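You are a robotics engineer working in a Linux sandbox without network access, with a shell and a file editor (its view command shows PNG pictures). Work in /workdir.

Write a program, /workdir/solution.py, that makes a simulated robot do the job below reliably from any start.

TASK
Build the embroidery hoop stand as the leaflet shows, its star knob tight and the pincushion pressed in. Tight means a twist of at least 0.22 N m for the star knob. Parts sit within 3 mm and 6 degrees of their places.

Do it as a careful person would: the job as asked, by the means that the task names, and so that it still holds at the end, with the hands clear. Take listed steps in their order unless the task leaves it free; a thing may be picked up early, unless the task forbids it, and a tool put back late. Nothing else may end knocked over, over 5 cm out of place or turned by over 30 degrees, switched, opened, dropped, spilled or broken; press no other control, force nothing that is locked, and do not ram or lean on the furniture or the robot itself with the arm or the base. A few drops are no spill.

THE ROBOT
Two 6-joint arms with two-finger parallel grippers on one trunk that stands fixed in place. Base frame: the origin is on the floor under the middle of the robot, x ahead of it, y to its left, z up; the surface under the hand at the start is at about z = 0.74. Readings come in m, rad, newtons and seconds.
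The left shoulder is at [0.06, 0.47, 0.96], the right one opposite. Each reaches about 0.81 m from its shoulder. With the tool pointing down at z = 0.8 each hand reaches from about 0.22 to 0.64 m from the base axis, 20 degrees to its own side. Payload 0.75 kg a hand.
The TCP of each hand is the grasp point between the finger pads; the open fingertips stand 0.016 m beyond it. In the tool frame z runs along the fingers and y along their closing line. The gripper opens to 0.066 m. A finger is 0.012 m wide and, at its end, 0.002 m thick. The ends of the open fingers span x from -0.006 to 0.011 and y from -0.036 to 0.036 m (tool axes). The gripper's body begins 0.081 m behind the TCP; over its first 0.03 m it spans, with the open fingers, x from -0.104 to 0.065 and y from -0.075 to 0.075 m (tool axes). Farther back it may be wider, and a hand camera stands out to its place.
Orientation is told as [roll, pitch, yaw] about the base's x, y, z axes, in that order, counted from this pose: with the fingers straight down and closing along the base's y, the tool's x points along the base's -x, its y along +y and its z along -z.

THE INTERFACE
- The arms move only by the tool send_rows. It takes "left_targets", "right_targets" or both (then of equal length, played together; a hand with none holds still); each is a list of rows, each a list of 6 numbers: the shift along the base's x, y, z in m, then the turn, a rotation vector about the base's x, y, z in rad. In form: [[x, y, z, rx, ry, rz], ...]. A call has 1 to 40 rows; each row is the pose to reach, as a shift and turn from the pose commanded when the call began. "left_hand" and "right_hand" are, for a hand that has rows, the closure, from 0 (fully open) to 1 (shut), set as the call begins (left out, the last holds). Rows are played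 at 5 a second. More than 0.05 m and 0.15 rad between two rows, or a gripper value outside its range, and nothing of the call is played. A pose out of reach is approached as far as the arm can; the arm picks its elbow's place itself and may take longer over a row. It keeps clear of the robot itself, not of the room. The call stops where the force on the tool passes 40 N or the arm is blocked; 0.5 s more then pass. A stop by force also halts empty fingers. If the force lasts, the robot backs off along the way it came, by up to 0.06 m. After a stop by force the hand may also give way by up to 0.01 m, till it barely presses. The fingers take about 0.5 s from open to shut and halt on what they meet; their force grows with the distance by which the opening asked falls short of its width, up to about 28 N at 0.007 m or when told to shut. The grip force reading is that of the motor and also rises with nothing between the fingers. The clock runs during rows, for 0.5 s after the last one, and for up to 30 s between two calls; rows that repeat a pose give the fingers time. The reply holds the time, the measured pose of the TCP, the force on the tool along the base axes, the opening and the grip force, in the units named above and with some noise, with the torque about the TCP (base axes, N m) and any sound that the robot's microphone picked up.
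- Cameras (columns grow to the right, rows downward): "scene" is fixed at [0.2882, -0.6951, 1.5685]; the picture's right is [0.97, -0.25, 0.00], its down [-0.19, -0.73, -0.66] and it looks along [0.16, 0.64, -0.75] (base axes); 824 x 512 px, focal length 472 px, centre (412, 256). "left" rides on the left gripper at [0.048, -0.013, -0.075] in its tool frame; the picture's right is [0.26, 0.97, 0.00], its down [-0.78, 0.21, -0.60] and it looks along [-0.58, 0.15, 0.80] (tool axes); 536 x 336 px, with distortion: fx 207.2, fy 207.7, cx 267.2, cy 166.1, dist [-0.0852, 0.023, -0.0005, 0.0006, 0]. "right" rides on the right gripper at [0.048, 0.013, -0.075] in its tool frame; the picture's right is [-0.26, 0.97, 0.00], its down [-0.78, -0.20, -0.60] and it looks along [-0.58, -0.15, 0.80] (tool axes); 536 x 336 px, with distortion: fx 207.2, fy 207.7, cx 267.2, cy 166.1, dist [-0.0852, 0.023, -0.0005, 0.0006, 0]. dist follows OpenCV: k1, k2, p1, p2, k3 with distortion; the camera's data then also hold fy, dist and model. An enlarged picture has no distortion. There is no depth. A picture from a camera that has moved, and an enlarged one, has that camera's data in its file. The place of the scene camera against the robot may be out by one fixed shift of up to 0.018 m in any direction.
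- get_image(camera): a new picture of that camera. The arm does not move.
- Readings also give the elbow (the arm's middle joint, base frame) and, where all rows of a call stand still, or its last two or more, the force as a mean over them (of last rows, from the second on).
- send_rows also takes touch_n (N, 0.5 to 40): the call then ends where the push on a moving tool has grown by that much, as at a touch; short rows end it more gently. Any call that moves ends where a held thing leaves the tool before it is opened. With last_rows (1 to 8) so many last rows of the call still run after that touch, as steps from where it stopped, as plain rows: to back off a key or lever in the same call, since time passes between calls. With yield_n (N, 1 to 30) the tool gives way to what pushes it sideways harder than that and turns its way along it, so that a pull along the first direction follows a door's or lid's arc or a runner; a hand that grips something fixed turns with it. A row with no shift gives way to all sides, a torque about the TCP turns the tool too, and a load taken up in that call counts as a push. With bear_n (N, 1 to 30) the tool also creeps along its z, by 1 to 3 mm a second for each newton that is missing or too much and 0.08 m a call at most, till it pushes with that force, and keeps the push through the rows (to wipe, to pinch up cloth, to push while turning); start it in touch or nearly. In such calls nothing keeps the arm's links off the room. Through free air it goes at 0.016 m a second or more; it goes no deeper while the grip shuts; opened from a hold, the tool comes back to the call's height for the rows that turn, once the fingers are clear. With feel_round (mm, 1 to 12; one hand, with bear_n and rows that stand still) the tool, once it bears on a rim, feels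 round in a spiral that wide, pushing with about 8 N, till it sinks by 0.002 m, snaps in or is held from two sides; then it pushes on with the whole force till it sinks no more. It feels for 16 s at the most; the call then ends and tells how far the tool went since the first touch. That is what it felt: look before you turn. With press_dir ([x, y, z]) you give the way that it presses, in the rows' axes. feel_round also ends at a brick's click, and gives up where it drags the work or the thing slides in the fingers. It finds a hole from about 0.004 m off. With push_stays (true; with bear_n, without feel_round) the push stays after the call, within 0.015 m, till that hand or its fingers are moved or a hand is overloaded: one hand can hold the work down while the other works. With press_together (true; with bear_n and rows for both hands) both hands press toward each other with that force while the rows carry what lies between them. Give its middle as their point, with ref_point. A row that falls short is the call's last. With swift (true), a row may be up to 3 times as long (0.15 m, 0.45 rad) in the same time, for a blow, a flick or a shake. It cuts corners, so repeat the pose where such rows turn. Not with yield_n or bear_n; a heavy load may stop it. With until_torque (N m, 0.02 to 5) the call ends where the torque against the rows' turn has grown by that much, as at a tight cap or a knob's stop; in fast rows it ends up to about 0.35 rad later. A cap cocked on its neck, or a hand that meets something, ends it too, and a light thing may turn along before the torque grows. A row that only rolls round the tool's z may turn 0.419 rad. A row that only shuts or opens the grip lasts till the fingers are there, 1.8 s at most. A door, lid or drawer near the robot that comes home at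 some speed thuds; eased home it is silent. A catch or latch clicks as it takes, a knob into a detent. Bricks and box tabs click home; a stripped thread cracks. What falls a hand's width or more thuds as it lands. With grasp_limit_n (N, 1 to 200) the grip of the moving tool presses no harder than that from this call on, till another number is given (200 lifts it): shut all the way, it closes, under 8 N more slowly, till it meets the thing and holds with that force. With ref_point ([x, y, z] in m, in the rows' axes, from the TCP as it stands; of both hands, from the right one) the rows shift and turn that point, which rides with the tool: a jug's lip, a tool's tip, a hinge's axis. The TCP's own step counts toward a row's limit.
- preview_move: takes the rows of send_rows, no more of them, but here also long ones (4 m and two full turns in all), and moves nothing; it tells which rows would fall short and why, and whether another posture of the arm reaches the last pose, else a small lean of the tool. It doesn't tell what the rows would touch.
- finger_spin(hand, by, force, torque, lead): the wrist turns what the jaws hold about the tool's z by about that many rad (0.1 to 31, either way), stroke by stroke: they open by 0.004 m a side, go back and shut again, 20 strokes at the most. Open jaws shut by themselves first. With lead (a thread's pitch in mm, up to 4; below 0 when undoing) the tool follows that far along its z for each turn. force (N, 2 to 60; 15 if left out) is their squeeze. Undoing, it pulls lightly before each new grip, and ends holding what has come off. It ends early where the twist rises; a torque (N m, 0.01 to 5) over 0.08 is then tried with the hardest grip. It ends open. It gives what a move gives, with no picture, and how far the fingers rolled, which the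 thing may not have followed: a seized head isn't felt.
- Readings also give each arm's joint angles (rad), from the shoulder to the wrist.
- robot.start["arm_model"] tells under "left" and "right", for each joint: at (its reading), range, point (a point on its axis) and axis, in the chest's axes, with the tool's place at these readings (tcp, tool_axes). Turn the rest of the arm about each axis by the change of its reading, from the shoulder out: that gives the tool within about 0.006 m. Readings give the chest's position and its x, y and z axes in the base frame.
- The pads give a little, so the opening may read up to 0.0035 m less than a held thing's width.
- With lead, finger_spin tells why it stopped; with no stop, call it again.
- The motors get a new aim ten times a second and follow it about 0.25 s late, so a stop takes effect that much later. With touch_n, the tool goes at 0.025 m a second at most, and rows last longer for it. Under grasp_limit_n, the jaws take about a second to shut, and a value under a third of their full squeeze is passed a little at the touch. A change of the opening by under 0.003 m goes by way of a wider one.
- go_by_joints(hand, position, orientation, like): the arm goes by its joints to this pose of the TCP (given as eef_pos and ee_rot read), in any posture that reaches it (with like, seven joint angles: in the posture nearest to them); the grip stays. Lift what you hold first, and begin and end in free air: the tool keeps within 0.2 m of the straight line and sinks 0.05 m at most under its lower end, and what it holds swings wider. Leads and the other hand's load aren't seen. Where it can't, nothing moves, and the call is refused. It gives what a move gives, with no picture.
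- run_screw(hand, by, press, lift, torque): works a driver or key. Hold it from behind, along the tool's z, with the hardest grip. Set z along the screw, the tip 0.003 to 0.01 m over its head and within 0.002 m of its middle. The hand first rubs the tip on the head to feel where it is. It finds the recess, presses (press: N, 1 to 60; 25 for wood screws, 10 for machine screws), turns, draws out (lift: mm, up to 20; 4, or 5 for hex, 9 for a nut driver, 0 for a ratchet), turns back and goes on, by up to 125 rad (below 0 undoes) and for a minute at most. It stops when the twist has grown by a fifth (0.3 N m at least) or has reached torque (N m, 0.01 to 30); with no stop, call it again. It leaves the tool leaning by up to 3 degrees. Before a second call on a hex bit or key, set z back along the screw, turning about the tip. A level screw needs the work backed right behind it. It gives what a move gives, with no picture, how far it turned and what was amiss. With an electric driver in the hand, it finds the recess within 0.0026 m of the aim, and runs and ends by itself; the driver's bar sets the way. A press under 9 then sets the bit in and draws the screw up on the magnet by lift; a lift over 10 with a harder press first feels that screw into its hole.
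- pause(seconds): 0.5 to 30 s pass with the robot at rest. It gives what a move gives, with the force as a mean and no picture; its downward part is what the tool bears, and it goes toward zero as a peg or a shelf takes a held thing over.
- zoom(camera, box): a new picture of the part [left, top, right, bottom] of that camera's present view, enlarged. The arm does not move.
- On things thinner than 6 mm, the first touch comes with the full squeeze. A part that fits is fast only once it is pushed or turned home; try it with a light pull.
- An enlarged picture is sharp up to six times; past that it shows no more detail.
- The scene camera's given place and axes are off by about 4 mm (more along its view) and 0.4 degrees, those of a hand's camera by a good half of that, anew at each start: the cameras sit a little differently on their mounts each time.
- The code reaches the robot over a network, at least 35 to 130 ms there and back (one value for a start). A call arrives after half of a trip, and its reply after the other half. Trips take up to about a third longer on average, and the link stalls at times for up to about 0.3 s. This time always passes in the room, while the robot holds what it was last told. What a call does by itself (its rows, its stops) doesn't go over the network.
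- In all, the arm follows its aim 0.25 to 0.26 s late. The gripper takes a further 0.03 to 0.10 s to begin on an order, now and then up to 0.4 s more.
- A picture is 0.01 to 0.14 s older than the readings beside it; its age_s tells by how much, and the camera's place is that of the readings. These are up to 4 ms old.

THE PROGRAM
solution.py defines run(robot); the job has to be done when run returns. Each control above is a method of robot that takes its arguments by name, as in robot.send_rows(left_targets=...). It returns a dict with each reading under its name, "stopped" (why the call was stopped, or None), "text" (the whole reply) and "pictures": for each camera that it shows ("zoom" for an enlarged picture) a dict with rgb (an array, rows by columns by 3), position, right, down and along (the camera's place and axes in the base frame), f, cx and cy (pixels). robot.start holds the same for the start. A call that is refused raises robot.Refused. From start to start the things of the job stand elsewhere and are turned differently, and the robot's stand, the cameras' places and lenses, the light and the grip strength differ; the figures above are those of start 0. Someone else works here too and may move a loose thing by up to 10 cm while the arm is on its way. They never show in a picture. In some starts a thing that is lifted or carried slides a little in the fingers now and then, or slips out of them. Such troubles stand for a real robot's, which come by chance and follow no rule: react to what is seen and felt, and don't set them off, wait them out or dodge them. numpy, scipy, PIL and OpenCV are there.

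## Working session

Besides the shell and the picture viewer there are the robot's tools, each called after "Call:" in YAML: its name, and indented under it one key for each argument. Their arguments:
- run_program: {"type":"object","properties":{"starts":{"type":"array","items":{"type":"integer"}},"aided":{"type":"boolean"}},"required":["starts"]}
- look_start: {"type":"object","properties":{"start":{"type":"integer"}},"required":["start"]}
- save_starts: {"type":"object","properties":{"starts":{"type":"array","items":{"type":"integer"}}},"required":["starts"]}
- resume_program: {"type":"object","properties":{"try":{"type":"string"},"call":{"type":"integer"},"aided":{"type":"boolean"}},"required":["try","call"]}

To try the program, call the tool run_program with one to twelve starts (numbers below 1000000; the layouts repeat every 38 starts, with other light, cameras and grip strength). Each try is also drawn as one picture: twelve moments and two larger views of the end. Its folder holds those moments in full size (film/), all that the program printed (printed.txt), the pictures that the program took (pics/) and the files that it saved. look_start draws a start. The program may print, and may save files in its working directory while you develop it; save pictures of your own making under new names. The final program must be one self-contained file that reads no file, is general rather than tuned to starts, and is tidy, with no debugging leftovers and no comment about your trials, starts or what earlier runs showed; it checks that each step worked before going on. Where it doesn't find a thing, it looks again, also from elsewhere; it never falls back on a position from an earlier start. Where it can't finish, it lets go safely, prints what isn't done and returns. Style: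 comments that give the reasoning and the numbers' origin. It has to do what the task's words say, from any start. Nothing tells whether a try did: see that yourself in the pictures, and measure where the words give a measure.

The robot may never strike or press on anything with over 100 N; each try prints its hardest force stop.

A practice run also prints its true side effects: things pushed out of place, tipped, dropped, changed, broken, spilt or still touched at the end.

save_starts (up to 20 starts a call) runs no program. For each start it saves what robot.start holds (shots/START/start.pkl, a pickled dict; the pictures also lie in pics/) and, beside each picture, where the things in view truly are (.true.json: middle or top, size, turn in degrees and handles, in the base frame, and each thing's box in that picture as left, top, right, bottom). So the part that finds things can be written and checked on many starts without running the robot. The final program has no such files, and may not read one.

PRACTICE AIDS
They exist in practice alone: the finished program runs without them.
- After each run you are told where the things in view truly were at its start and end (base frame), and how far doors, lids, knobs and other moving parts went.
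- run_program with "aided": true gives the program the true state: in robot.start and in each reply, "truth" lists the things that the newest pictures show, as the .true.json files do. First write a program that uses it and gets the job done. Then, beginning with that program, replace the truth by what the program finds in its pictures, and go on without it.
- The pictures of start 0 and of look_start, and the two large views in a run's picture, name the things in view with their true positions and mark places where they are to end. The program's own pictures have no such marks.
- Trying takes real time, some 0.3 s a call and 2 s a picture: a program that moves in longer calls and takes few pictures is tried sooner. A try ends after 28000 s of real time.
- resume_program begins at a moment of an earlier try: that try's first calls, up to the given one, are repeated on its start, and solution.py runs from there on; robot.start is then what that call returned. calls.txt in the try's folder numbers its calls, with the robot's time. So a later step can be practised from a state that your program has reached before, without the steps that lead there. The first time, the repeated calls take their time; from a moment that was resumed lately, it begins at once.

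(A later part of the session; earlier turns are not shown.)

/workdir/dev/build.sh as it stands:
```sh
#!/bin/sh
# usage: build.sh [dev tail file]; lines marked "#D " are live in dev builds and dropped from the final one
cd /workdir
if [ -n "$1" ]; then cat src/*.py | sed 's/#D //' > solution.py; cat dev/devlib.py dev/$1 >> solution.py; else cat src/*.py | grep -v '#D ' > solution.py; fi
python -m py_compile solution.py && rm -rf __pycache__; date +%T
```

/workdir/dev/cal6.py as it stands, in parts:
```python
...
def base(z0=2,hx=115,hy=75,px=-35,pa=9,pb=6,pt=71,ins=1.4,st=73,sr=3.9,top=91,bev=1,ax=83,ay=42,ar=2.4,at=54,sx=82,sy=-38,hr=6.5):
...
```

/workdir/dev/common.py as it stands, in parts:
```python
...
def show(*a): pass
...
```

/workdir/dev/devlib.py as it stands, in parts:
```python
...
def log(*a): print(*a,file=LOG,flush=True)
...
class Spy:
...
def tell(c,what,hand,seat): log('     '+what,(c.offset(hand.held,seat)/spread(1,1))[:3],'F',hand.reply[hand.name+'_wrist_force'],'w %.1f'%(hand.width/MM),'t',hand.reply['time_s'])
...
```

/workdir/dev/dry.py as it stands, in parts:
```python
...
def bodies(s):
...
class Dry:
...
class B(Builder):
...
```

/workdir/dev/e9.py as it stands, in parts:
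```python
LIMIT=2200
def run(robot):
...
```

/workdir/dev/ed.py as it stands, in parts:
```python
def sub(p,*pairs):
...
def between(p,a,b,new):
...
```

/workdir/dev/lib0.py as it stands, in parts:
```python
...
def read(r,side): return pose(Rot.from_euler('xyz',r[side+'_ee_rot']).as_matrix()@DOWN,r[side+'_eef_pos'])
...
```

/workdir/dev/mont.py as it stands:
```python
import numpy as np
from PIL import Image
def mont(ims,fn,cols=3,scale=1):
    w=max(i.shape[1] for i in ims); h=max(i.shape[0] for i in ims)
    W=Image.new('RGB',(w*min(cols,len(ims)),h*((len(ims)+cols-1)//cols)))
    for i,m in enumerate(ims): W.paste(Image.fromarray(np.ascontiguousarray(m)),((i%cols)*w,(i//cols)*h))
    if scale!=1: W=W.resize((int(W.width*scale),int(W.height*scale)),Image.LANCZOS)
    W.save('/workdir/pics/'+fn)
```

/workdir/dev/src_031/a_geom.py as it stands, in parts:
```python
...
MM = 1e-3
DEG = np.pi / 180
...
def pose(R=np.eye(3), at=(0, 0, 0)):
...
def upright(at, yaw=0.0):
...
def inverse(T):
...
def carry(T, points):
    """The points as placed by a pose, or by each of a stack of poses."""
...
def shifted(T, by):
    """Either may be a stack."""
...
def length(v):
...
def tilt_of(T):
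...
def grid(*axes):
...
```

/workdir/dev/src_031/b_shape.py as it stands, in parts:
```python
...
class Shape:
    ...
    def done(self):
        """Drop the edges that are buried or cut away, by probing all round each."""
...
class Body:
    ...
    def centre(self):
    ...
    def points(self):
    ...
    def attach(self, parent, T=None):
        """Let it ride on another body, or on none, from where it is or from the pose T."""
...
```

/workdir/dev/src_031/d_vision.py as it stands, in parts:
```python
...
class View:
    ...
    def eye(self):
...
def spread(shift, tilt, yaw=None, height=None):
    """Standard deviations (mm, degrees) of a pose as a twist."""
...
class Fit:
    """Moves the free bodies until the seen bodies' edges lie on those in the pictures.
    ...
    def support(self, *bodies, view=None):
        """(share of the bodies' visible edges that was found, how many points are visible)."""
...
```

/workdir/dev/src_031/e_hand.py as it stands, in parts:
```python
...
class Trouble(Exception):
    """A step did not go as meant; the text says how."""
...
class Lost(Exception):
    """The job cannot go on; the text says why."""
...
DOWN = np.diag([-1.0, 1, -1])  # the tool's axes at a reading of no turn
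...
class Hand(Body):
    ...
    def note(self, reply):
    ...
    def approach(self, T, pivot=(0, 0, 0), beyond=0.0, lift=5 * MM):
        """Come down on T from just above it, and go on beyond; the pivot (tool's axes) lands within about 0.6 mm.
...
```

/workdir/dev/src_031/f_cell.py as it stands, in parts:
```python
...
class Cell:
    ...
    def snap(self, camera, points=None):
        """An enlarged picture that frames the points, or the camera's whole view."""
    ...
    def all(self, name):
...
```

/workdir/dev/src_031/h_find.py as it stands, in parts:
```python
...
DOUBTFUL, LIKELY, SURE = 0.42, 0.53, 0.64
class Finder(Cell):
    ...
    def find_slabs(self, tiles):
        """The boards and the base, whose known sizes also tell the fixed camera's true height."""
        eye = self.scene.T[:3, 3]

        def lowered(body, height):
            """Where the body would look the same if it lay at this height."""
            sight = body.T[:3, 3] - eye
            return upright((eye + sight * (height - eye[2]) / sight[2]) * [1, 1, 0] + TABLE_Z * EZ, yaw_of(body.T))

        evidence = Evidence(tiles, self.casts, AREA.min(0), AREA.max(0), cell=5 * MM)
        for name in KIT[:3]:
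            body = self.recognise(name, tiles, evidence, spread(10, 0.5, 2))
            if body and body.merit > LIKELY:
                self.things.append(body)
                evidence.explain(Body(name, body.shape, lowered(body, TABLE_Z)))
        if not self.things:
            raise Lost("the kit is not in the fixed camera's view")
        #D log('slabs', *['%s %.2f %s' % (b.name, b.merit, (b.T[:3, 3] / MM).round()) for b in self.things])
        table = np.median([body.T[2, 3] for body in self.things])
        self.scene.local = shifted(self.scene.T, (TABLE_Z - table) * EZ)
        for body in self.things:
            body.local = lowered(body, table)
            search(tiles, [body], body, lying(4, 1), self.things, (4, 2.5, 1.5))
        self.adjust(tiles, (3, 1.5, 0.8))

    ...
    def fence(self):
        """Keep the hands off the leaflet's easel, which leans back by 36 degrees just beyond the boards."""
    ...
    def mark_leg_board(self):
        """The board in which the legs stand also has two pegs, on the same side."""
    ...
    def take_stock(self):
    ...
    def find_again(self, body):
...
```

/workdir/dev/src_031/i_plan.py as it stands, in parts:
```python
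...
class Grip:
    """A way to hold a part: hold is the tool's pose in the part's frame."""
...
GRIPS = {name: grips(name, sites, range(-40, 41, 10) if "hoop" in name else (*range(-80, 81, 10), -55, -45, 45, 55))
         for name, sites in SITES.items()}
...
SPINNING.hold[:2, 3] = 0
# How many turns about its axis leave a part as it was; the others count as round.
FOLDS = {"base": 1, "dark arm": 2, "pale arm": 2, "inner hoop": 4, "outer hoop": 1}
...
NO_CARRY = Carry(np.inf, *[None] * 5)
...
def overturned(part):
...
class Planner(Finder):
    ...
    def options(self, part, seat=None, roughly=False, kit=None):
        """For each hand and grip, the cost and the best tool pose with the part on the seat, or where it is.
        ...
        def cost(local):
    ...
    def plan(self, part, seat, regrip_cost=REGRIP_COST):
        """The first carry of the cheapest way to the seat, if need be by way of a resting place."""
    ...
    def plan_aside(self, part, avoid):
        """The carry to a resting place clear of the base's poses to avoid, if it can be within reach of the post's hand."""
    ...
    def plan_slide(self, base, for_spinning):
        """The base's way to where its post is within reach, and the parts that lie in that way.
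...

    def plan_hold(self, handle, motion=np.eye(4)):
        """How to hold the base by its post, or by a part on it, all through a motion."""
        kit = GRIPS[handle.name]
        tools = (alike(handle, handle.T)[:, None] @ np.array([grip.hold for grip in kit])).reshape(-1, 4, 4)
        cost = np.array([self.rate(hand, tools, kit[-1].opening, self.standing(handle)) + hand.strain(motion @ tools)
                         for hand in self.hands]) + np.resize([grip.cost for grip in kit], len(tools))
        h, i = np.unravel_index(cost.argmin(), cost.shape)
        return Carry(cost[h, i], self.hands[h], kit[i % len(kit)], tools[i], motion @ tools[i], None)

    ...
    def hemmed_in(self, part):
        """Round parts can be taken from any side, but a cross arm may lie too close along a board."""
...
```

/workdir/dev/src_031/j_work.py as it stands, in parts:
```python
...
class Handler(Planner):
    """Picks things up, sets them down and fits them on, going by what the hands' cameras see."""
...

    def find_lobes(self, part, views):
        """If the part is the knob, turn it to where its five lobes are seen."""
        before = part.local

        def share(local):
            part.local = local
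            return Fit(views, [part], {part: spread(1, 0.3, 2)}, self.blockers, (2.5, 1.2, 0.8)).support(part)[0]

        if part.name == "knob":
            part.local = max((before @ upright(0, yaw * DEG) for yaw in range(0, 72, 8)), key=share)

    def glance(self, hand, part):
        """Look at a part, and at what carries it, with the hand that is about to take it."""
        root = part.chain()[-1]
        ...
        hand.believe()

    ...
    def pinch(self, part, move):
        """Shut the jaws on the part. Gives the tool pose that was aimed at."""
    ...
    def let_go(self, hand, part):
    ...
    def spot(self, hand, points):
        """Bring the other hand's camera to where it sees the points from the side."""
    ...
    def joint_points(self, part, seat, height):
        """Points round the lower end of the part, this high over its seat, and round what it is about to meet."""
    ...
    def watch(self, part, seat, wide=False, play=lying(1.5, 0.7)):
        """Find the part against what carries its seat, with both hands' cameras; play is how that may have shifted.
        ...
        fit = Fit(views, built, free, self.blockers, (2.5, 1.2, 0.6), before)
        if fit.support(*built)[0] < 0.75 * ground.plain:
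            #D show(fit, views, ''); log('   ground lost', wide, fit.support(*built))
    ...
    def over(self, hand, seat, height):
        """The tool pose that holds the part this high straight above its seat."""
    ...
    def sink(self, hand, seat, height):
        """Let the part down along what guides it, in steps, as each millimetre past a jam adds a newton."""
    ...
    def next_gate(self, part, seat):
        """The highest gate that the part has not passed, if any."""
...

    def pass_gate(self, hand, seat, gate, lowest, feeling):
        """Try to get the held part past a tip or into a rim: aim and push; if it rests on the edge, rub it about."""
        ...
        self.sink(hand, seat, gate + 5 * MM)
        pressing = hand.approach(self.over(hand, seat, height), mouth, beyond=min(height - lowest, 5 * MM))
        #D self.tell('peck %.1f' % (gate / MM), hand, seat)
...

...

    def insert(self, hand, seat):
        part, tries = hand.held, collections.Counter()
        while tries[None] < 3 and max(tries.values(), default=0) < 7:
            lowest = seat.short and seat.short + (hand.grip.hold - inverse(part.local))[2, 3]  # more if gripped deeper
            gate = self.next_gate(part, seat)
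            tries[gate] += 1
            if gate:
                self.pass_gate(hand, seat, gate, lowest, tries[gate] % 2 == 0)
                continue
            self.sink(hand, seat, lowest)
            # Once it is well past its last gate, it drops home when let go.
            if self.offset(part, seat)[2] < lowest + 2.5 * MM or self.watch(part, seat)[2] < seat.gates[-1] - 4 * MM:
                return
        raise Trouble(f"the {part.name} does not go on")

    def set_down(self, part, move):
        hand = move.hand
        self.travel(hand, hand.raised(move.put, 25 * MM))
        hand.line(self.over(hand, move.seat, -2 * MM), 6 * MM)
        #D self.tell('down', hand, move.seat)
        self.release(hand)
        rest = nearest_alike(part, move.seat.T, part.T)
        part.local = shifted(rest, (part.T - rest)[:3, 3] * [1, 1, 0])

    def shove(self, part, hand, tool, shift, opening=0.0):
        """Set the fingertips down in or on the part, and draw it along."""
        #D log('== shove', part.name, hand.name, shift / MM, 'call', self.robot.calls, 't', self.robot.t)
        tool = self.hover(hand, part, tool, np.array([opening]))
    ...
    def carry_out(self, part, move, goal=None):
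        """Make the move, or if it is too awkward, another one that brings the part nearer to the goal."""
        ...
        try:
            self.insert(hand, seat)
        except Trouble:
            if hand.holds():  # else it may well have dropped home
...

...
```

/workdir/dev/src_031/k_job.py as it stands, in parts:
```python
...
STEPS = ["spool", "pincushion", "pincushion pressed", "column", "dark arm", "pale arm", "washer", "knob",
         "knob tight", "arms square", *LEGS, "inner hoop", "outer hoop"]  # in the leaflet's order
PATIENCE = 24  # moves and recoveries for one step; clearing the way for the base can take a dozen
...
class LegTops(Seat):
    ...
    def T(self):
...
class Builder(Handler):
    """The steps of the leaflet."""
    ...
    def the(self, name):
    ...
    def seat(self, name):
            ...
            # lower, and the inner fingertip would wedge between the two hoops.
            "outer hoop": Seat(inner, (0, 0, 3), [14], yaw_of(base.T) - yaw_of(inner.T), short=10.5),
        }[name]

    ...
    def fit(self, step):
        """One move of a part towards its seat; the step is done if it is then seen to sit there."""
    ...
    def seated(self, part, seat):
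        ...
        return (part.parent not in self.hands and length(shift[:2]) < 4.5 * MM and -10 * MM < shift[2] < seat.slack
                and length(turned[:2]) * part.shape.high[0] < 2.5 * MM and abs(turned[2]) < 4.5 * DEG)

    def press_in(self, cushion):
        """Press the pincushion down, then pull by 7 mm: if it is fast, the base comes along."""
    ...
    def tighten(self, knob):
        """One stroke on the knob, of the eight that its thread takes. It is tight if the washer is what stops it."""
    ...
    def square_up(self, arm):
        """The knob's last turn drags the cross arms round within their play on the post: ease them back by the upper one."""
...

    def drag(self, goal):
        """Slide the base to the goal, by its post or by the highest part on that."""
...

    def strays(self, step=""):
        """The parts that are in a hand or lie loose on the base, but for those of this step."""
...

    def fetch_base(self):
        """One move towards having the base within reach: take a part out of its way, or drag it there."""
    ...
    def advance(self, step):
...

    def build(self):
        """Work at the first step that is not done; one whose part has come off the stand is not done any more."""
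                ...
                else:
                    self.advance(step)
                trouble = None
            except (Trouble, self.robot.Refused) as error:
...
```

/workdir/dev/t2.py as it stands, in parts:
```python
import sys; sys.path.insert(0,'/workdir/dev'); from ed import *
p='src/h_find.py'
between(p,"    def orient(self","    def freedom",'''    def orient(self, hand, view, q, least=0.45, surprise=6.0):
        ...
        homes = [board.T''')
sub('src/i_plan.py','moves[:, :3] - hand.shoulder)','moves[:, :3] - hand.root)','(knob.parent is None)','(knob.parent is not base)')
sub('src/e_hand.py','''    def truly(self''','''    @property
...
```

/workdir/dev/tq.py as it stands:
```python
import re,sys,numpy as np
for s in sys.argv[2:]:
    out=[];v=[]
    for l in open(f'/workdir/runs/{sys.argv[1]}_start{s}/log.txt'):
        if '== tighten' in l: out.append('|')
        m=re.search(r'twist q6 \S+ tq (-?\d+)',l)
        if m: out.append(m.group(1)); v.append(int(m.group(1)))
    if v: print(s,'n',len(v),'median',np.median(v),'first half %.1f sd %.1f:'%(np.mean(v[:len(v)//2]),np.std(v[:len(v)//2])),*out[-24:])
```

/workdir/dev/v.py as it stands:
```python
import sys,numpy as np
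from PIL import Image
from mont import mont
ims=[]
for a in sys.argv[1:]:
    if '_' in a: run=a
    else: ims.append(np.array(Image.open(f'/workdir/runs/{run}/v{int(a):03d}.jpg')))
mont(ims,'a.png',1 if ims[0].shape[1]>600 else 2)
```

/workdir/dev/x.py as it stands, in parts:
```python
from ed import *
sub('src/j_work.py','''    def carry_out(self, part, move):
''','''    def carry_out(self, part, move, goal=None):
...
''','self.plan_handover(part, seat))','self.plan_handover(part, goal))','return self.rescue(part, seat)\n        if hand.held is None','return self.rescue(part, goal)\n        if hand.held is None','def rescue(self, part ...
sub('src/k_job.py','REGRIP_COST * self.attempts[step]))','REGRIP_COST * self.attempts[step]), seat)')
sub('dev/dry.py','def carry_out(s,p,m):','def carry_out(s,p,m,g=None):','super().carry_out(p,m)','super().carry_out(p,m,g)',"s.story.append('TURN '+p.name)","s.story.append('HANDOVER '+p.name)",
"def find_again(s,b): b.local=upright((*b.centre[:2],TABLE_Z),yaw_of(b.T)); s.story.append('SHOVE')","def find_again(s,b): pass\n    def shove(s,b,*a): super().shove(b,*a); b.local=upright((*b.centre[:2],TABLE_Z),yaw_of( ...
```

```bash
cd /workdir/dev; cat > /tmp/e.py <<'E'
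from ed import *
sub('src/i_plan.py','''# How many turns about its axis''','''# Round the outer hoop's clamp, with the jaws wide open; fingers that lean over the ring have to stay farther out.
CLAMP_GRIPS = [Grip(np.array([-6.6, -93 - 10 * max(np.tan(lean * DEG), 0), 4]), -90 * k, 34.8, k * lean, (lean / 30) ** 2, spare=19)
               for lean in range(-40, 51, 10) for k in (1, -1)]
# How many turns about its axis''',
'''    def plan_hold(self, handle, motion=np.eye(4)):
        """How to hold the base by its post, or by a part on it, all through a motion."""
        kit = GRIPS[handle.name]
''','''    def plan_hold(self, handle, motion=np.eye(4), kit=None):
        """How to hold the base by its post, or by a part on it, all through a motion."""
        kit = kit or GRIPS[handle.name]
''')
between('src/j_work.py','    def find_lobes(','    def glance(','''    def find_turn(self, part, views):
        """Only the knob's five lobes and the outer hoop's clamp tell how these are turned: try several ways."""
        before = part.local

        def share(yaw):
            part.local = before @ upright(0, yaw * DEG)
            return Fit(views, [part], {part: spread(1, 0.3, 2)}, self.blockers, (2.5, 1.2, 0.8)).support(part)[0]

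        if part.name == "knob":
            part.local = before @ upright(0, max(range(0, 72, 8), key=share) * DEG)
        elif part.name == "outer hoop" and part.parent not in self.hands:  # if the clamp hardly shows, leave it
            part.local = before @ upright(0, max(range(-16, 17, 4), key=lambda yaw: share(yaw) - abs(yaw) / 1000) * DEG)

''')
s=open('/workdir/src/j_work.py').read().replace('find_lobes','find_turn'); open('/workdir/src/j_work.py','w').write(s)
sub('src/j_work.py','def pass_gate(self, hand, seat, gate, lowest, feeling):','def pass_gate(self, hand, seat, gate, feeling):',
'beyond=min(height - lowest, 5 * MM))','beyond=min(height, 5 * MM))',
'''        if fit.support(*built)[0] < 0.75 * ground.plain:''','''        if max(fit.support(*built)[0], wide * fit.support(ground)[0]) < 0.75 * ground.plain:''',
'''            self.insert(hand, seat)
''','''            (self.offer if seat.short else self.insert)(hand, seat)
''')
between('src/j_work.py','    def insert(','    def set_down(','''    def insert(self, hand, seat):
        part, tries = hand.held, collections.Counter()
        while tries[None] < 3 and max(tries.values(), default=0) < 7:
            gate = self.next_gate(part, seat)
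            tries[gate] += 1
            if gate:
                self.pass_gate(hand, seat, gate, tries[gate] % 2 == 0)
                continue
            self.sink(hand, seat, 0)
            # Once it is well past its last gate, it drops home when let go.
            if self.offset(part, seat)[2] < 2.5 * MM or self.watch(part, seat)[2] < seat.gates[-1] - 4 * MM:
                return
        raise Trouble(f"the {part.name} does not go on")

    def offer(self, hand, seat):
        """Hold the outer hoop where it will drop home: the inner one's chamfer takes it from 2.3 mm off."""
        part = hand.held
        for _ in range(7):
            height = seat.short + (hand.grip.hold - inverse(part.local))[2, 3]  # more if gripped deeper
            hand.approach(self.over(hand, seat, height), part.local[:3, 3], lift=7 * MM)
            #D self.tell('peck %.1f' % (height / MM), hand, seat)
            offset = self.watch(part, seat)
            if offset[2] < seat.gates[0] + (MM if length(offset[:2]) < 1.7 * MM else -2.2 * MM):
                return
        raise Trouble(f"the {part.name} does not go on")

''')
sub('src/h_find.py','''            if body and body.merit > LIKELY:
                break''','''            if body and (body.merit > LIKELY or len(self.astray) > 3):  # nothing resembles a stand half built
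                break''')
sub('src/k_job.py','''"inner hoop", "outer hoop"]  # in''','''"inner hoop", "outer hoop", "clamp in place"]  # in''',
'short=10.5','short=11.5',
'''                and length(turned[:2]) * part.shape.high[0] < 2.5 * MM and abs(turned[2]) < 4.5 * DEG)''',
'''                and length(turned[:2]) * part.shape.high[0] < 2.5 * MM
                and (abs(turned[2]) < 4.5 * DEG or part.name == "outer hoop"))  # which can be turned where it lies''',
'''    def drag(self, goal):''','''    def turn_clamp(self, hoop):
        """The outer hoop may spin as it drops. Jaws that shut where its clamp belongs bring it back by up to 7 degrees."""
        seat = self.seat("outer hoop")
        skew = self.offset(hoop, seat)[5]
        #D log('== clamp %.1f' % (skew / DEG), 'call', self.robot.calls, 't', self.robot.t)
        turned = seat.T @ upright(0, np.clip(-skew, -7 * DEG, 7 * DEG)) @ inverse(seat.T)
        move = self.plan_hold(hoop, turned, CLAMP_GRIPS)
        self.attempts["clamp in place"] += 1
        if abs(skew) < (3.5 if move.cost < 6 and self.attempts["clamp in place"] < 4 else 5.5) * DEG:
            self.done["clamp in place"] = hoop
            return
        if move.cost == np.inf:
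            raise Lost("no hand gets at the outer hoop's clamp")
        self.pinch(hoop, move._replace(pick=move.put))
        self.let_go(move.hand, hoop)
        self.spot(move.hand, self.joint_points(hoop, seat, 0))
        self.watch(hoop, seat, True)

    def drag(self, goal):''')
between('src/k_job.py','    def fetch_base(','    def build(','''    def fetch_base(self, step):
        """One move towards having the base within reach: take a part out of its way, or drag it there."""
        path, crowded = self.plan_slide(self.base, "knob tight" in self.undone)
        if length(path[-1].points - self.base.points).max() < 4 * MM:
            self.berth = self.base.points
            return
        for part in self.strays() + crowded:
            # The leaflet shows these two in one picture, so they may go on at once.
            if part.name in ("spool", "pincushion", step) and self.plan(part, self.seat(part.name), np.inf).cost < 6:
                return self.fit(part.name)
            move = self.plan_aside(part, path)
            if move.cost < np.inf or overturned(part) or self.hemmed_in(part):
                return self.carry_out(part, move)
        name = step.removesuffix(" pressed")
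        if crowded and name in GRIPS and self.options(self.the(name), self.seat(name)).cost.min() < np.inf:
            return self.work_at(step)  # each part that goes on the stand leaves more room on the table
        self.drag(path[-1].T)
        for part in crowded:  # as a last resort, the base has pushed them along
            self.find_again(part)

    def work_at(self, step):
        if strays := self.strays(step):
            self.carry_out(strays[0], self.plan_aside(strays[0], [self.base]))
        elif step == "pincushion pressed":
            self.press_in(self.the("pincushion"))
        elif step == "knob tight":
            self.tighten(self.the("knob"))
        elif step == "arms square":
            self.square_up(self.the("pale arm"))
        elif step == "clamp in place":
            self.turn_clamp(self.the("outer hoop"))
        else:
            self.fit(step)

''')
sub('src/k_job.py','''                else:
                    self.advance(step)''','''                elif self.berth is None or length(self.base.points - self.berth).max() > 15 * MM:
                    self.fetch_base(step)
                else:
                    self.work_at(step)''')
E
PYTHONPATH=. python /tmp/e.py; python --version; cat dry.py; cat > e14.py <<'E'
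def run(robot):
    c=Builder(Spy(robot)); c.take_stock(); hoop=c.the('outer hoop')
    for a in (0,3):
        m=c.plan_hold(hoop,hoop.T@upright(0,a*DEG)@inverse(hoop.T),CLAMP_GRIPS); log('cost',m.cost,m.hand.name,tilt_of(m.grip.hold @ pose(DOWN)) / DEG)
        try: c.pinch(hoop,m._replace(pick=m.put))
        except Trouble as e: log(e)
        v=[c.snap(cam,carry(hoop.T,grid([-.04,.04],[-.12,-.06],[0,.03]))) for cam in (m.hand.camera,c.scene)]; show(Fit(v,[hoop],{},c.blockers,(.6,)),v,'')
        c.let_go(m.hand,hoop)
E
sh build.sh e14.py
```

```text
Python 3.13.15
"""Kinematic dry run of the job on the true layouts (no physics, no pictures)."""
from top import *
import __main__, common
def bodies(s):
    out=[]
    tr=[t for t in truth(s) if t['name'] in KIND]
    for t in tr: out.append(true_body(t)); out[-1].t=t; out[-1].merit=1
    if s==16: out.append(Body('board',SHAPES['board'],upright((.49,-.30,TABLE_Z),-np.pi/2))); out[-1].t=dict(tilt=0)
    boards=[b for b in out if b.name=='board']
    for b in out:
        if b.t['tilt']>3:
            best=None; bd=min(boards,key=lambda x:length(x.centre-b.centre)); P=b.shape.points
            for a in np.arange(0,360,3)*DEG:
                R=turn(heading(a)*b.t['tilt']*DEG)@b.T[:3,:3]; Q=P@R.T
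                at=np.array(b.t['centre'])-R@b.shape.centre; at[2]=TABLE_Z-Q[:,2].min()
                d=bd.distance(Q+at).min()
                if best is None or d>best[0]: best=d,pose(R,at)
            b.local=best[1]
    return out
class Dry:
    class Refused(Exception): pass
    def __init__(s,start):
        s.start=pickle.load(open(f'/workdir/shots/{start}/start.pkl','rb')); s.r=dict(s.start,stopped=None,text='twist'); s.calls=s.pics=s.t=0
    def T(s,h): return pose(Rotation.from_euler('xyz',s.r[h+'_ee_rot']).as_matrix()@DOWN,s.r[h+'_eef_pos'])
    def send_rows(s,**k):
        s.r=dict(s.r); s.calls+=1
        for h in ('left','right'):
            if h+'_targets' in k:
                rows=np.array(k[h+'_targets']); T=nudged(s.T(h),rows[-1]); s.r['time_s']+=.2*len(rows)+.6
                s.r[h+'_eef_pos']=T[:3,3]; s.r[h+'_ee_rot']=Rotation.from_matrix(T[:3,:3]@DOWN).as_euler('xyz')
                q=s.hands[h=='right'].joints(T); g=1 if h=='right' else -1; s.r[h+'_joint angles']=[g*q[0],q[1]-.1955,0,q[2]+.1955,g*q[3],q[4],g*q[5]]
                if h+'_hand' in k: s.r[h+'_gripper_width']=OPEN*(1-k[h+'_hand']) if k[h+'_hand']<1 else s.width
        return s.r
    def go_by_joints(s,**k): return s.r
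    finger_spin=pause=go_by_joints
Hand.aim=lambda s,q,way=0: s.tool(q)
class B(Builder):
    def glance(s,h,p): s.robot.pics+=1
    def watch(s,p,seat,wide=False,play=0): s.robot.pics+=2; return s.offset(p,seat)
    def shut(s,p,m,T): s.robot.width=m.grip.width; super().shut(p,m,T); s.robot.width=0
    def find_again(s,b): pass
    def shove(s,b,*a): super().shove(b,*a); b.local=upright((*b.centre[:2],TABLE_Z),yaw_of(b.T)); s.story.append('SHOVE')
    def rescue(s,b,*a): s.story.append('RESCUE'); super().rescue(b,*a)
    def insert(s,h,seat): Handler.insert(s,h,seat); h.held.local=inverse(h.T)@nearest_alike(h.held,seat.T,h.held.T)
    def press_in(s,p): super().press_in(p); s.done['pincushion pressed']=p
    def stroke(s,h): h.twist(h.q,2.7,0); h.twist(h.q,2.7,0); return s.offset(s.the('knob'),s.seat('knob tight'))[2]<6.5*MM
    def tighten(s,*a): s.story.append('spin %.1f'%s.plan_spin(a[0]).cost); super().tighten(*a)
    def face(s,h,p): s.story.append('HANDOVER '+p.name)
    def recover(s,t): s.story.append('TROUBLE %s'%t); raise Lost('x')
    def carry_out(s,p,m,g=None):
        if m.hand: s.story.append('%s%s %s%.0f/%.0f'%(p.name[:6],'' if m.seat.parent and s.all('base')[0] in m.seat.chain() else '*',m.hand.name[0].upper(),tilt_of(m.grip.hold@pose(DOWN))/DEG,m.cost))
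        return super().carry_out(p,m,g)
    def plan_slide(s,b,f):
        r=super().plan_slide(b,f); P=carry(r[0][-1].T,np.r_[POST,0]*MM); s.story.append('slide %s %s'%(twist_between(b.T,r[0][-1].T)[[0,1,5]],np.array([length((P-h.shoulder)[:2]) for h in s.hands]))); return r
if __name__=='__main__':
  for st in [int(a) for a in sys.argv[1:] if a!='-v']:
    r=Dry(st); r.width=0; c=B(r); r.hands=c.hands; c.story=[]; c.things=bodies(st); c.fence(); c.mark_leg_board(); t=time.time()
    c.brink=np.array([min(min(b.points[:,0].min() for b in c.things)-.003,np.mean([b.centre[0] for b in c.all('board')])-.19),0])
    try: c.build()
    except Lost as e: c.story.append('LOST '+str(e))
    print(st,'t=%.0f calls %d pics %d cpu %.0f:'%(r.r['time_s'],r.calls,r.pics,time.time()-t),', '.join(c.story),flush=True)
05:32:15
```

Call:
run_program:
  starts: [42]
  aided: true

```text
start 42: the program ran to its end; ended at 137 s after 69 calls; force stops 0; side effects: none; picture: runs/032_start42/film.png
truly, at the start (base frame, m): hoop stand base middle [0.519, -0.063, 0.785], turned 174.0 degrees; round column middle [0.413, -0.52, 0.758], turned -10.0 degrees; dark cross arm middle [0.424, 0.203, 0.763], turned -88.0 degrees; pale cross arm middle [0.347, 0.133, 0.763], turned -114.0 degrees; thick washer middle [0.57, -0.195, 0.743], turned 179.0 degrees; rose cotton spool middle [0.334, -0.212, 0.76], turned 136.0 degrees; lugged inner hoop middle [0.557, 0.29, 0.764], turned 178.0 degrees; dark outer hoop middle [0.554, -0.349, 0.763], turned -140.0 degrees; hoop leg middle [0.435, -0.255, 0.791], turned -90.0 degrees; hoop leg middle [0.435, -0.315, 0.791], turned -90.0 degrees; hoop leg middle [0.435, -0.375, 0.791], turned -90.0 degrees; hoop leg middle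 [0.435, -0.435, 0.791], turned -90.0 degrees; star knob middle [0.378, -0.275, 0.767], turned -130.0 degrees; pincushion middle [0.55, -0.345, 0.768], turned -90.0 degrees; hoop parts board middle [0.489, 0.205, 0.748], turned -88.0 degrees; leg parts board middle [0.495, -0.345, 0.755], turned -90.0 degrees
truly, at the end (base frame, m): hoop stand base middle [0.519, -0.063, 0.785], turned 174.0 degrees; round column middle [0.413, -0.52, 0.758], turned -10.0 degrees; dark cross arm middle [0.424, 0.203, 0.763], turned -88.0 degrees; pale cross arm middle [0.347, 0.133, 0.763], turned -114.0 degrees; thick washer middle [0.57, -0.195, 0.743], turned 179.0 degrees; rose cotton spool middle [0.334, -0.212, 0.76], turned 136.0 degrees; lugged inner hoop middle [0.557, 0.29, 0.764], turned 178.0 degrees; dark outer hoop middle [0.55, -0.351, 0.763], turned -143.0 degrees; hoop leg middle [0.435, -0.255, 0.791], turned -90.0 degrees; hoop leg middle [0.435, -0.315, 0.791], turned -90.0 degrees; hoop leg middle [0.435, -0.375, 0.791], turned -90.0 degrees; hoop leg middle [0.435, -0.435, 0.791], turned -90.0 degrees; star knob middle [0.378, -0.275, 0.767], turned -130.0 degrees; pincushion middle [0.55, -0.345, 0.768], turned -90.0 degrees; leg parts board middle [0.495, -0.345, 0.755], turned -90.0 degrees; gold hemmed napkin middle [0.645, -0.674, 0.742], its own corners [[0.588, -0.608, 0.741], [0.586, -0.614, 0.742], [0.591, -0.613, 0.743], [0.592, -0.611, 0.743]], 27% lying open
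```

```bash
cd /workdir; python dev/l.py 032_start42 . | tail -14 | cut -c1-160; python dev/v.py 032_start42 2 4
```

```text
 at grip [2 -.2 1.3 -.2 0 0] open 66
 gripped 21.1 of 34.8 [1.6 -.6 1.4 -.3 .1 0] t 109.1
the jaws shut to 21 mm on the outer hoop
v2cost .3 right 0
v3 glance outer hoop [84.5 150.2 84.5 150.2] drift [1.1 .5 .1 .1 0 0] moved [-1.8 -.9 0 0 0 -1.7]
 approach lean .2 after 0
 at grip [1.3 -.1 3.6 -.2 0 0] open 66
 approach lean .4 after 0
 at grip [1.5 .2 3.2 -.1 .4 -.1] open 66
 approach lean .6 after 1
 at grip [.6 -.6 -2.1 -.3 .8 -.2] open 66
 gripped 21 of 34.8 [1.4 -.6 -.5 -.3 .7 -.2] t 133.8
the jaws shut to 21 mm on the outer hoop
v4
```

View /workdir/pics/a.png

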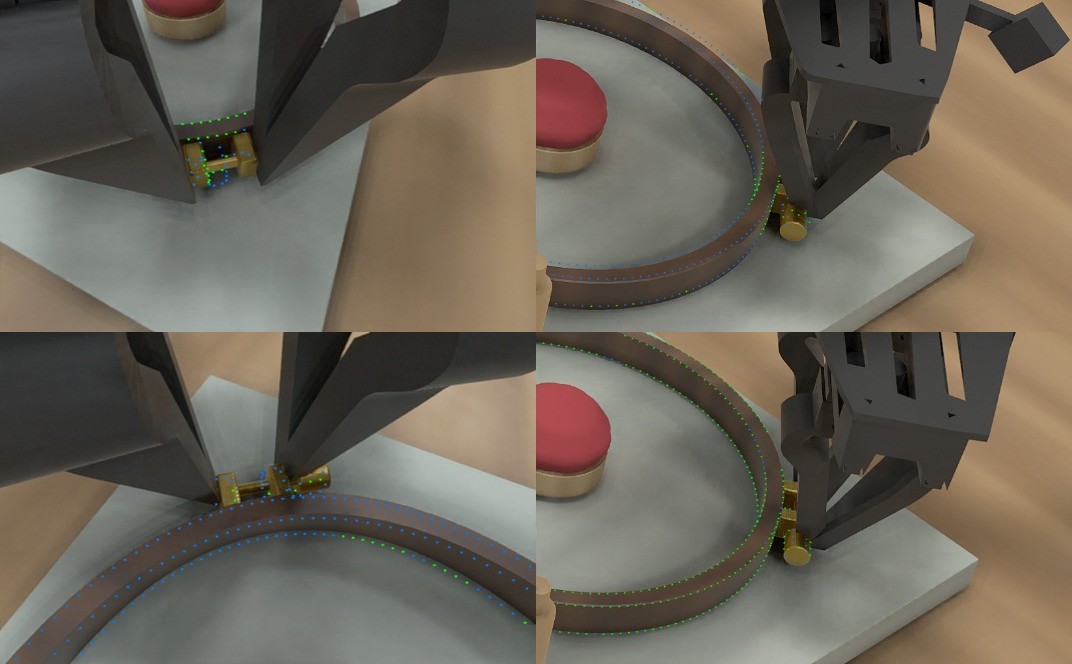

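```bash
cd /workdir/dev; cat > /tmp/e.py <<'E'
from ed import *
sub('src/i_plan.py','np.array([-6.6, -93 - 10 * max(np.tan(lean * DEG), 0), 4]), -90 * k, 34.8, k * lean, (lean / 30) ** 2, spare=19)','np.array([0, -93 - 10 * max(np.tan(lean * DEG), 0), 3]), -90 * k, 21.6, k * lean, (lean / 30) ** 2, spare=32)')
sub('src/k_job.py','np.clip(-skew, -7 * DEG, 7 * DEG)','np.clip(-skew, -10 * DEG, 10 * DEG)','by up to 7 degrees','by up to 10 degrees')
sub('dev/dry.py','    def press_in(','''    def offer(s,h,seat): Handler.offer(s,h,seat); h.held.local=inverse(h.T)@seat.T
    def turn_clamp(s,p):
        if not s.attempts['clamp in place']: p.local=p.local@upright(0,8*DEG); s.story.append('clamp L0/%.0f'%s.plan_hold(p,kit=CLAMP_GRIPS).cost)
        super().turn_clamp(p); p.attach(p.parent,s.seat('outer hoop').T)
    def press_in(''')
E
PYTHONPATH=. python /tmp/e.py; sh dry.sh | cut -c1-230
cat > t.py <<'E'
from dry import *
for dx in (-.02,-.03):
    r=Dry(7); r.width=0; c=B(r); r.hands=c.hands; c.story=[]; c.things=bodies(7)
    for b in c.things: b.local=shifted(b.T,[dx,-.004,0])
    c.fence(); c.mark_leg_board(); c.brink=np.array([.296+dx,-.01])
    for h in c.hands: h.errors[6]=-1.8; h.note(h.reply)
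    try: c.build()
    except Lost as e: c.story.append('LOST '+str(e))
    print(', '.join(c.story))
E
OMP_NUM_THREADS=1 python t.py
```

```text
0 t=697  cpu 14: slide [-0.07  0.01  0.49] [0.54 0.66], dark a* L0/2, slide [-0.07  0.01  0.49] [0.54 0.66], spin 0.0, spin 0.0, spin 0.0
1 t=709  cpu 11: slide [-0.12  0.01 -0.  ] [0.58 0.55], slide [-0.12  0.01 -0.  ] [0.58 0.55], column R45/4, pale a L80/inf, SHOVE, spin 0.0, spin 0.0, spin 0.0
2 t=718  cpu 13: slide [-0.13 -0.02  0.49] [0.65 0.56], column* R0/1, slide [-0.13 -0.02  0.49] [0.65 0.56], knob* L30/4, slide [-0.13 -0.02  0.49] [0.65 0.56], spin 0.2, spin 0.2, spin 0.2
3 t=736  cpu 11: slide [-0.15 -0.    0.  ] [0.53 0.59], pincus L50/10, spin 0.0, spin 0.0, spin 0.0
4 t=657  cpu 8: slide [-0.09 -0.01  0.  ] [0.68 0.56], dark a L45/3, spin 0.3, spin 0.3, spin 0.3
5 t=698  cpu 9: slide [-0.12  0.02  0.  ] [0.55 0.61], spin 0.0, spin 0.0, spin 0.0
6 t=742  cpu 12: slide [-0.04  0.01  0.24] [0.56 0.67], spin 0.2, spin 0.2, spin 0.2, leg R45/3, outer * R0/6
7 t=732  cpu 15: slide [-0.07 -0.01  0.  ] [0.56 0.64], dark a* L0/3, slide [-0.07 -0.01  0.  ] [0.56 0.64], pincus L50/6, spin 0.2, spin 0.2, spin 0.2, outer * R0/5
8 t=702  cpu 10: slide [ 0.  0. -0.] [0.54 0.68], spool* R10/4, spin 0.0, spin 0.0, spin 0.0, leg R45/3
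9 t=689  cpu 10: slide [-0.11 -0.03  0.24] [0.66 0.56], slide [-0.11 -0.03  0.24] [0.66 0.56], dark a L40/3, spin 0.2, spin 0.2, spin 0.2
10 t=654  cpu 11: slide [-0.09  0.01 -0.49] [0.56 0.61], pincus R45/4, slide [-0.09  0.01 -0.49] [0.56 0.61], pale a L0/3, knob R40/3, spin 0.3, spin 0.3, spin 0.3
11 t=799  cpu 15: slide [-0.1   0.01 -0.49] [0.55 0.79], column* R10/4, knob* R10/5, spin 0.0, spin 0.0, spin 0.0, leg L45/3, leg* R10/6, leg R50/3, outer * R20/7
12 t=693  cpu 11: slide [-0.08 -0.02 -0.  ] [0.55 0.57], knob R80/14, spin 0.1, spin 0.1, spin 0.1
13 t=657  cpu 9: slide [-0.08 -0.02  0.  ] [0.56 0.61], spin 0.2, spin 0.2, spin 0.2
14 t=798  cpu 28: slide [-0.13  0.06 -0.24] [0.56 0.66], column* L0/1, slide [-0.13  0.06 -0.24] [0.56 0.66], dark a* L0/1, slide [-0.13  0.06 -0.24] [0.56 0.66], pale a* L10/3, slide [-0.13  0.06 -0.24] [0.56 0.66], washer* L10/2
15 t=754  cpu 17: slide [-0.09 -0.    0.  ] [0.55 0.64], pale a* L0/2, slide [-0.09 -0.    0.  ] [0.55 0.64], washer R40/4, spin 0.0, spin 0.0, spin 0.0, outer * R0/5
16 t=731  cpu 15: slide [-0.09  0.02  0.  ] [0.56 0.61], washer* L0/2, slide [-0.09  0.02  0.  ] [0.56 0.61], knob* L40/3, slide [-0.09  0.02  0.  ] [0.56 0.61], column R45/4, spin 0.3, spin 0.3, spin 0.3, outer  R10/3
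17 t=679  cpu 9: slide [-0.04  0.    0.24] [0.56 0.63], spin 0.2, spin 0.2, spin 0.2
18 t=671  cpu 9: slide [-0.01 -0.04 -0.  ] [0.65 0.56], dark a L40/3, spin 0.2, spin 0.2, spin 0.2
19 t=663  cpu 10: slide [-0.08 -0.    0.  ] [0.56 0.59], spin 0.2, spin 0.2, spin 0.2
slide [-0.07 -0.    0.  ] [0.55 0.63], dark a* L0/3, slide [-0.07 -0.    0.  ] [0.55 0.63], spool R10/0, pincus L50/8, column L10/0, dark a L0/0, pale a L10/1, washer L20/1, knob R30/1, spin 0.2, spin 0.2, spin 0.2, leg R40/2, leg R40/2, leg R20/0, leg R20/0, inner  L0/0, outer * R0/5, outer  R20/1, clamp L0/0
slide [-0.07 -0.01  0.  ] [0.55 0.62], dark a* L0/4, slide [-0.07 -0.01  0.  ] [0.55 0.62], spool R10/0, pincus L50/6, column L10/0, dark a L0/1, pale a L10/1, washer L20/1, knob R20/1, spin 0.2, spin 0.2, spin 0.2, leg R40/2, leg R40/2, leg R20/0, leg R10/0, inner  L0/0, outer * R0/5, outer  R20/1, clamp L0/0
```

```bash
cd /workdir/dev; cat > t.py <<'E'
from dry import *
B.plan_aside=lambda s,p,a: NO_CARRY
for st in (7,0,2,14,15,16):
    r=Dry(st); r.width=0; c=B(r); r.hands=c.hands; c.story=[]; c.things=bodies(st)
    c.fence(); c.mark_leg_board();  c.brink=np.array([min(min(b.points[:,0].min() for b in c.things)-.003,np.mean([b.centre[0] for b in c.all('board')])-.19),0])
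    try: c.build()
    except Lost as e: c.story.append('LOST '+str(e))
    print(st,', '.join(x[:5] if 'slide' in x else x for x in c.story).split('spin')[0])
E
OMP_NUM_THREADS=1 python t.py
sed -e 's/^LIMIT=2200/LIMIT=1900/' e9.py > /tmp/e9 && cp /tmp/e9 e9.py
cat e9.py > e15.py; cat >> e15.py <<'E'
_seat=Builder.seat
def seat(c,name):
    s=_seat(c,name); k=int(c.robot.start['left_eef_pos'][0]*1e4)%3-1
    if name=='outer hoop' and name not in c.done: s.local=s.local@upright(0,k*9*DEG)
    return s
Builder.seat=seat
E
sh build.sh e15.py
```

```text
7 slide, spool R30/1, slide, pincus L45/7, slide, slide, column L20/0, slide, dark a L10/2, slide, pale a L10/1, washer L20/1, knob R20/1, 
0 slide, spool R30/1, slide, pincus R10/0, slide, slide, column R40/3, slide, dark a L20/1, slide, pale a L10/1, washer L20/2, knob L10/0, 
2 slide, spool R10/0, slide, pincus R0/0, slide, slide, column R40/2, slide, dark a* L0/6, slide, dark a R30/1, slide, pale a L40/3, slide, washer R40/3, slide, knob R40/2, slide, 
14 slide, spool R10/0, slide, pincus R20/1, slide, slide, column L40/2, slide, dark a L45/7, slide, pale a* L10/9, slide, pale a L45/3, slide, washer L40/3, slide, knob L40/2, slide, 
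15 slide, spool R30/1, slide, pincus R10/0, slide, slide, column R40/2, slide, dark a L20/1, slide, pale a L20/1, slide, washer R40/4, knob L10/0, 
16 slide, spool R10/0, slide, pincus R0/0, slide, slide, column R40/6, slide, dark a L30/1, slide, pale a L20/1, slide, washer L20/2, slide, knob R30/1, slide, 
05:41:52
```

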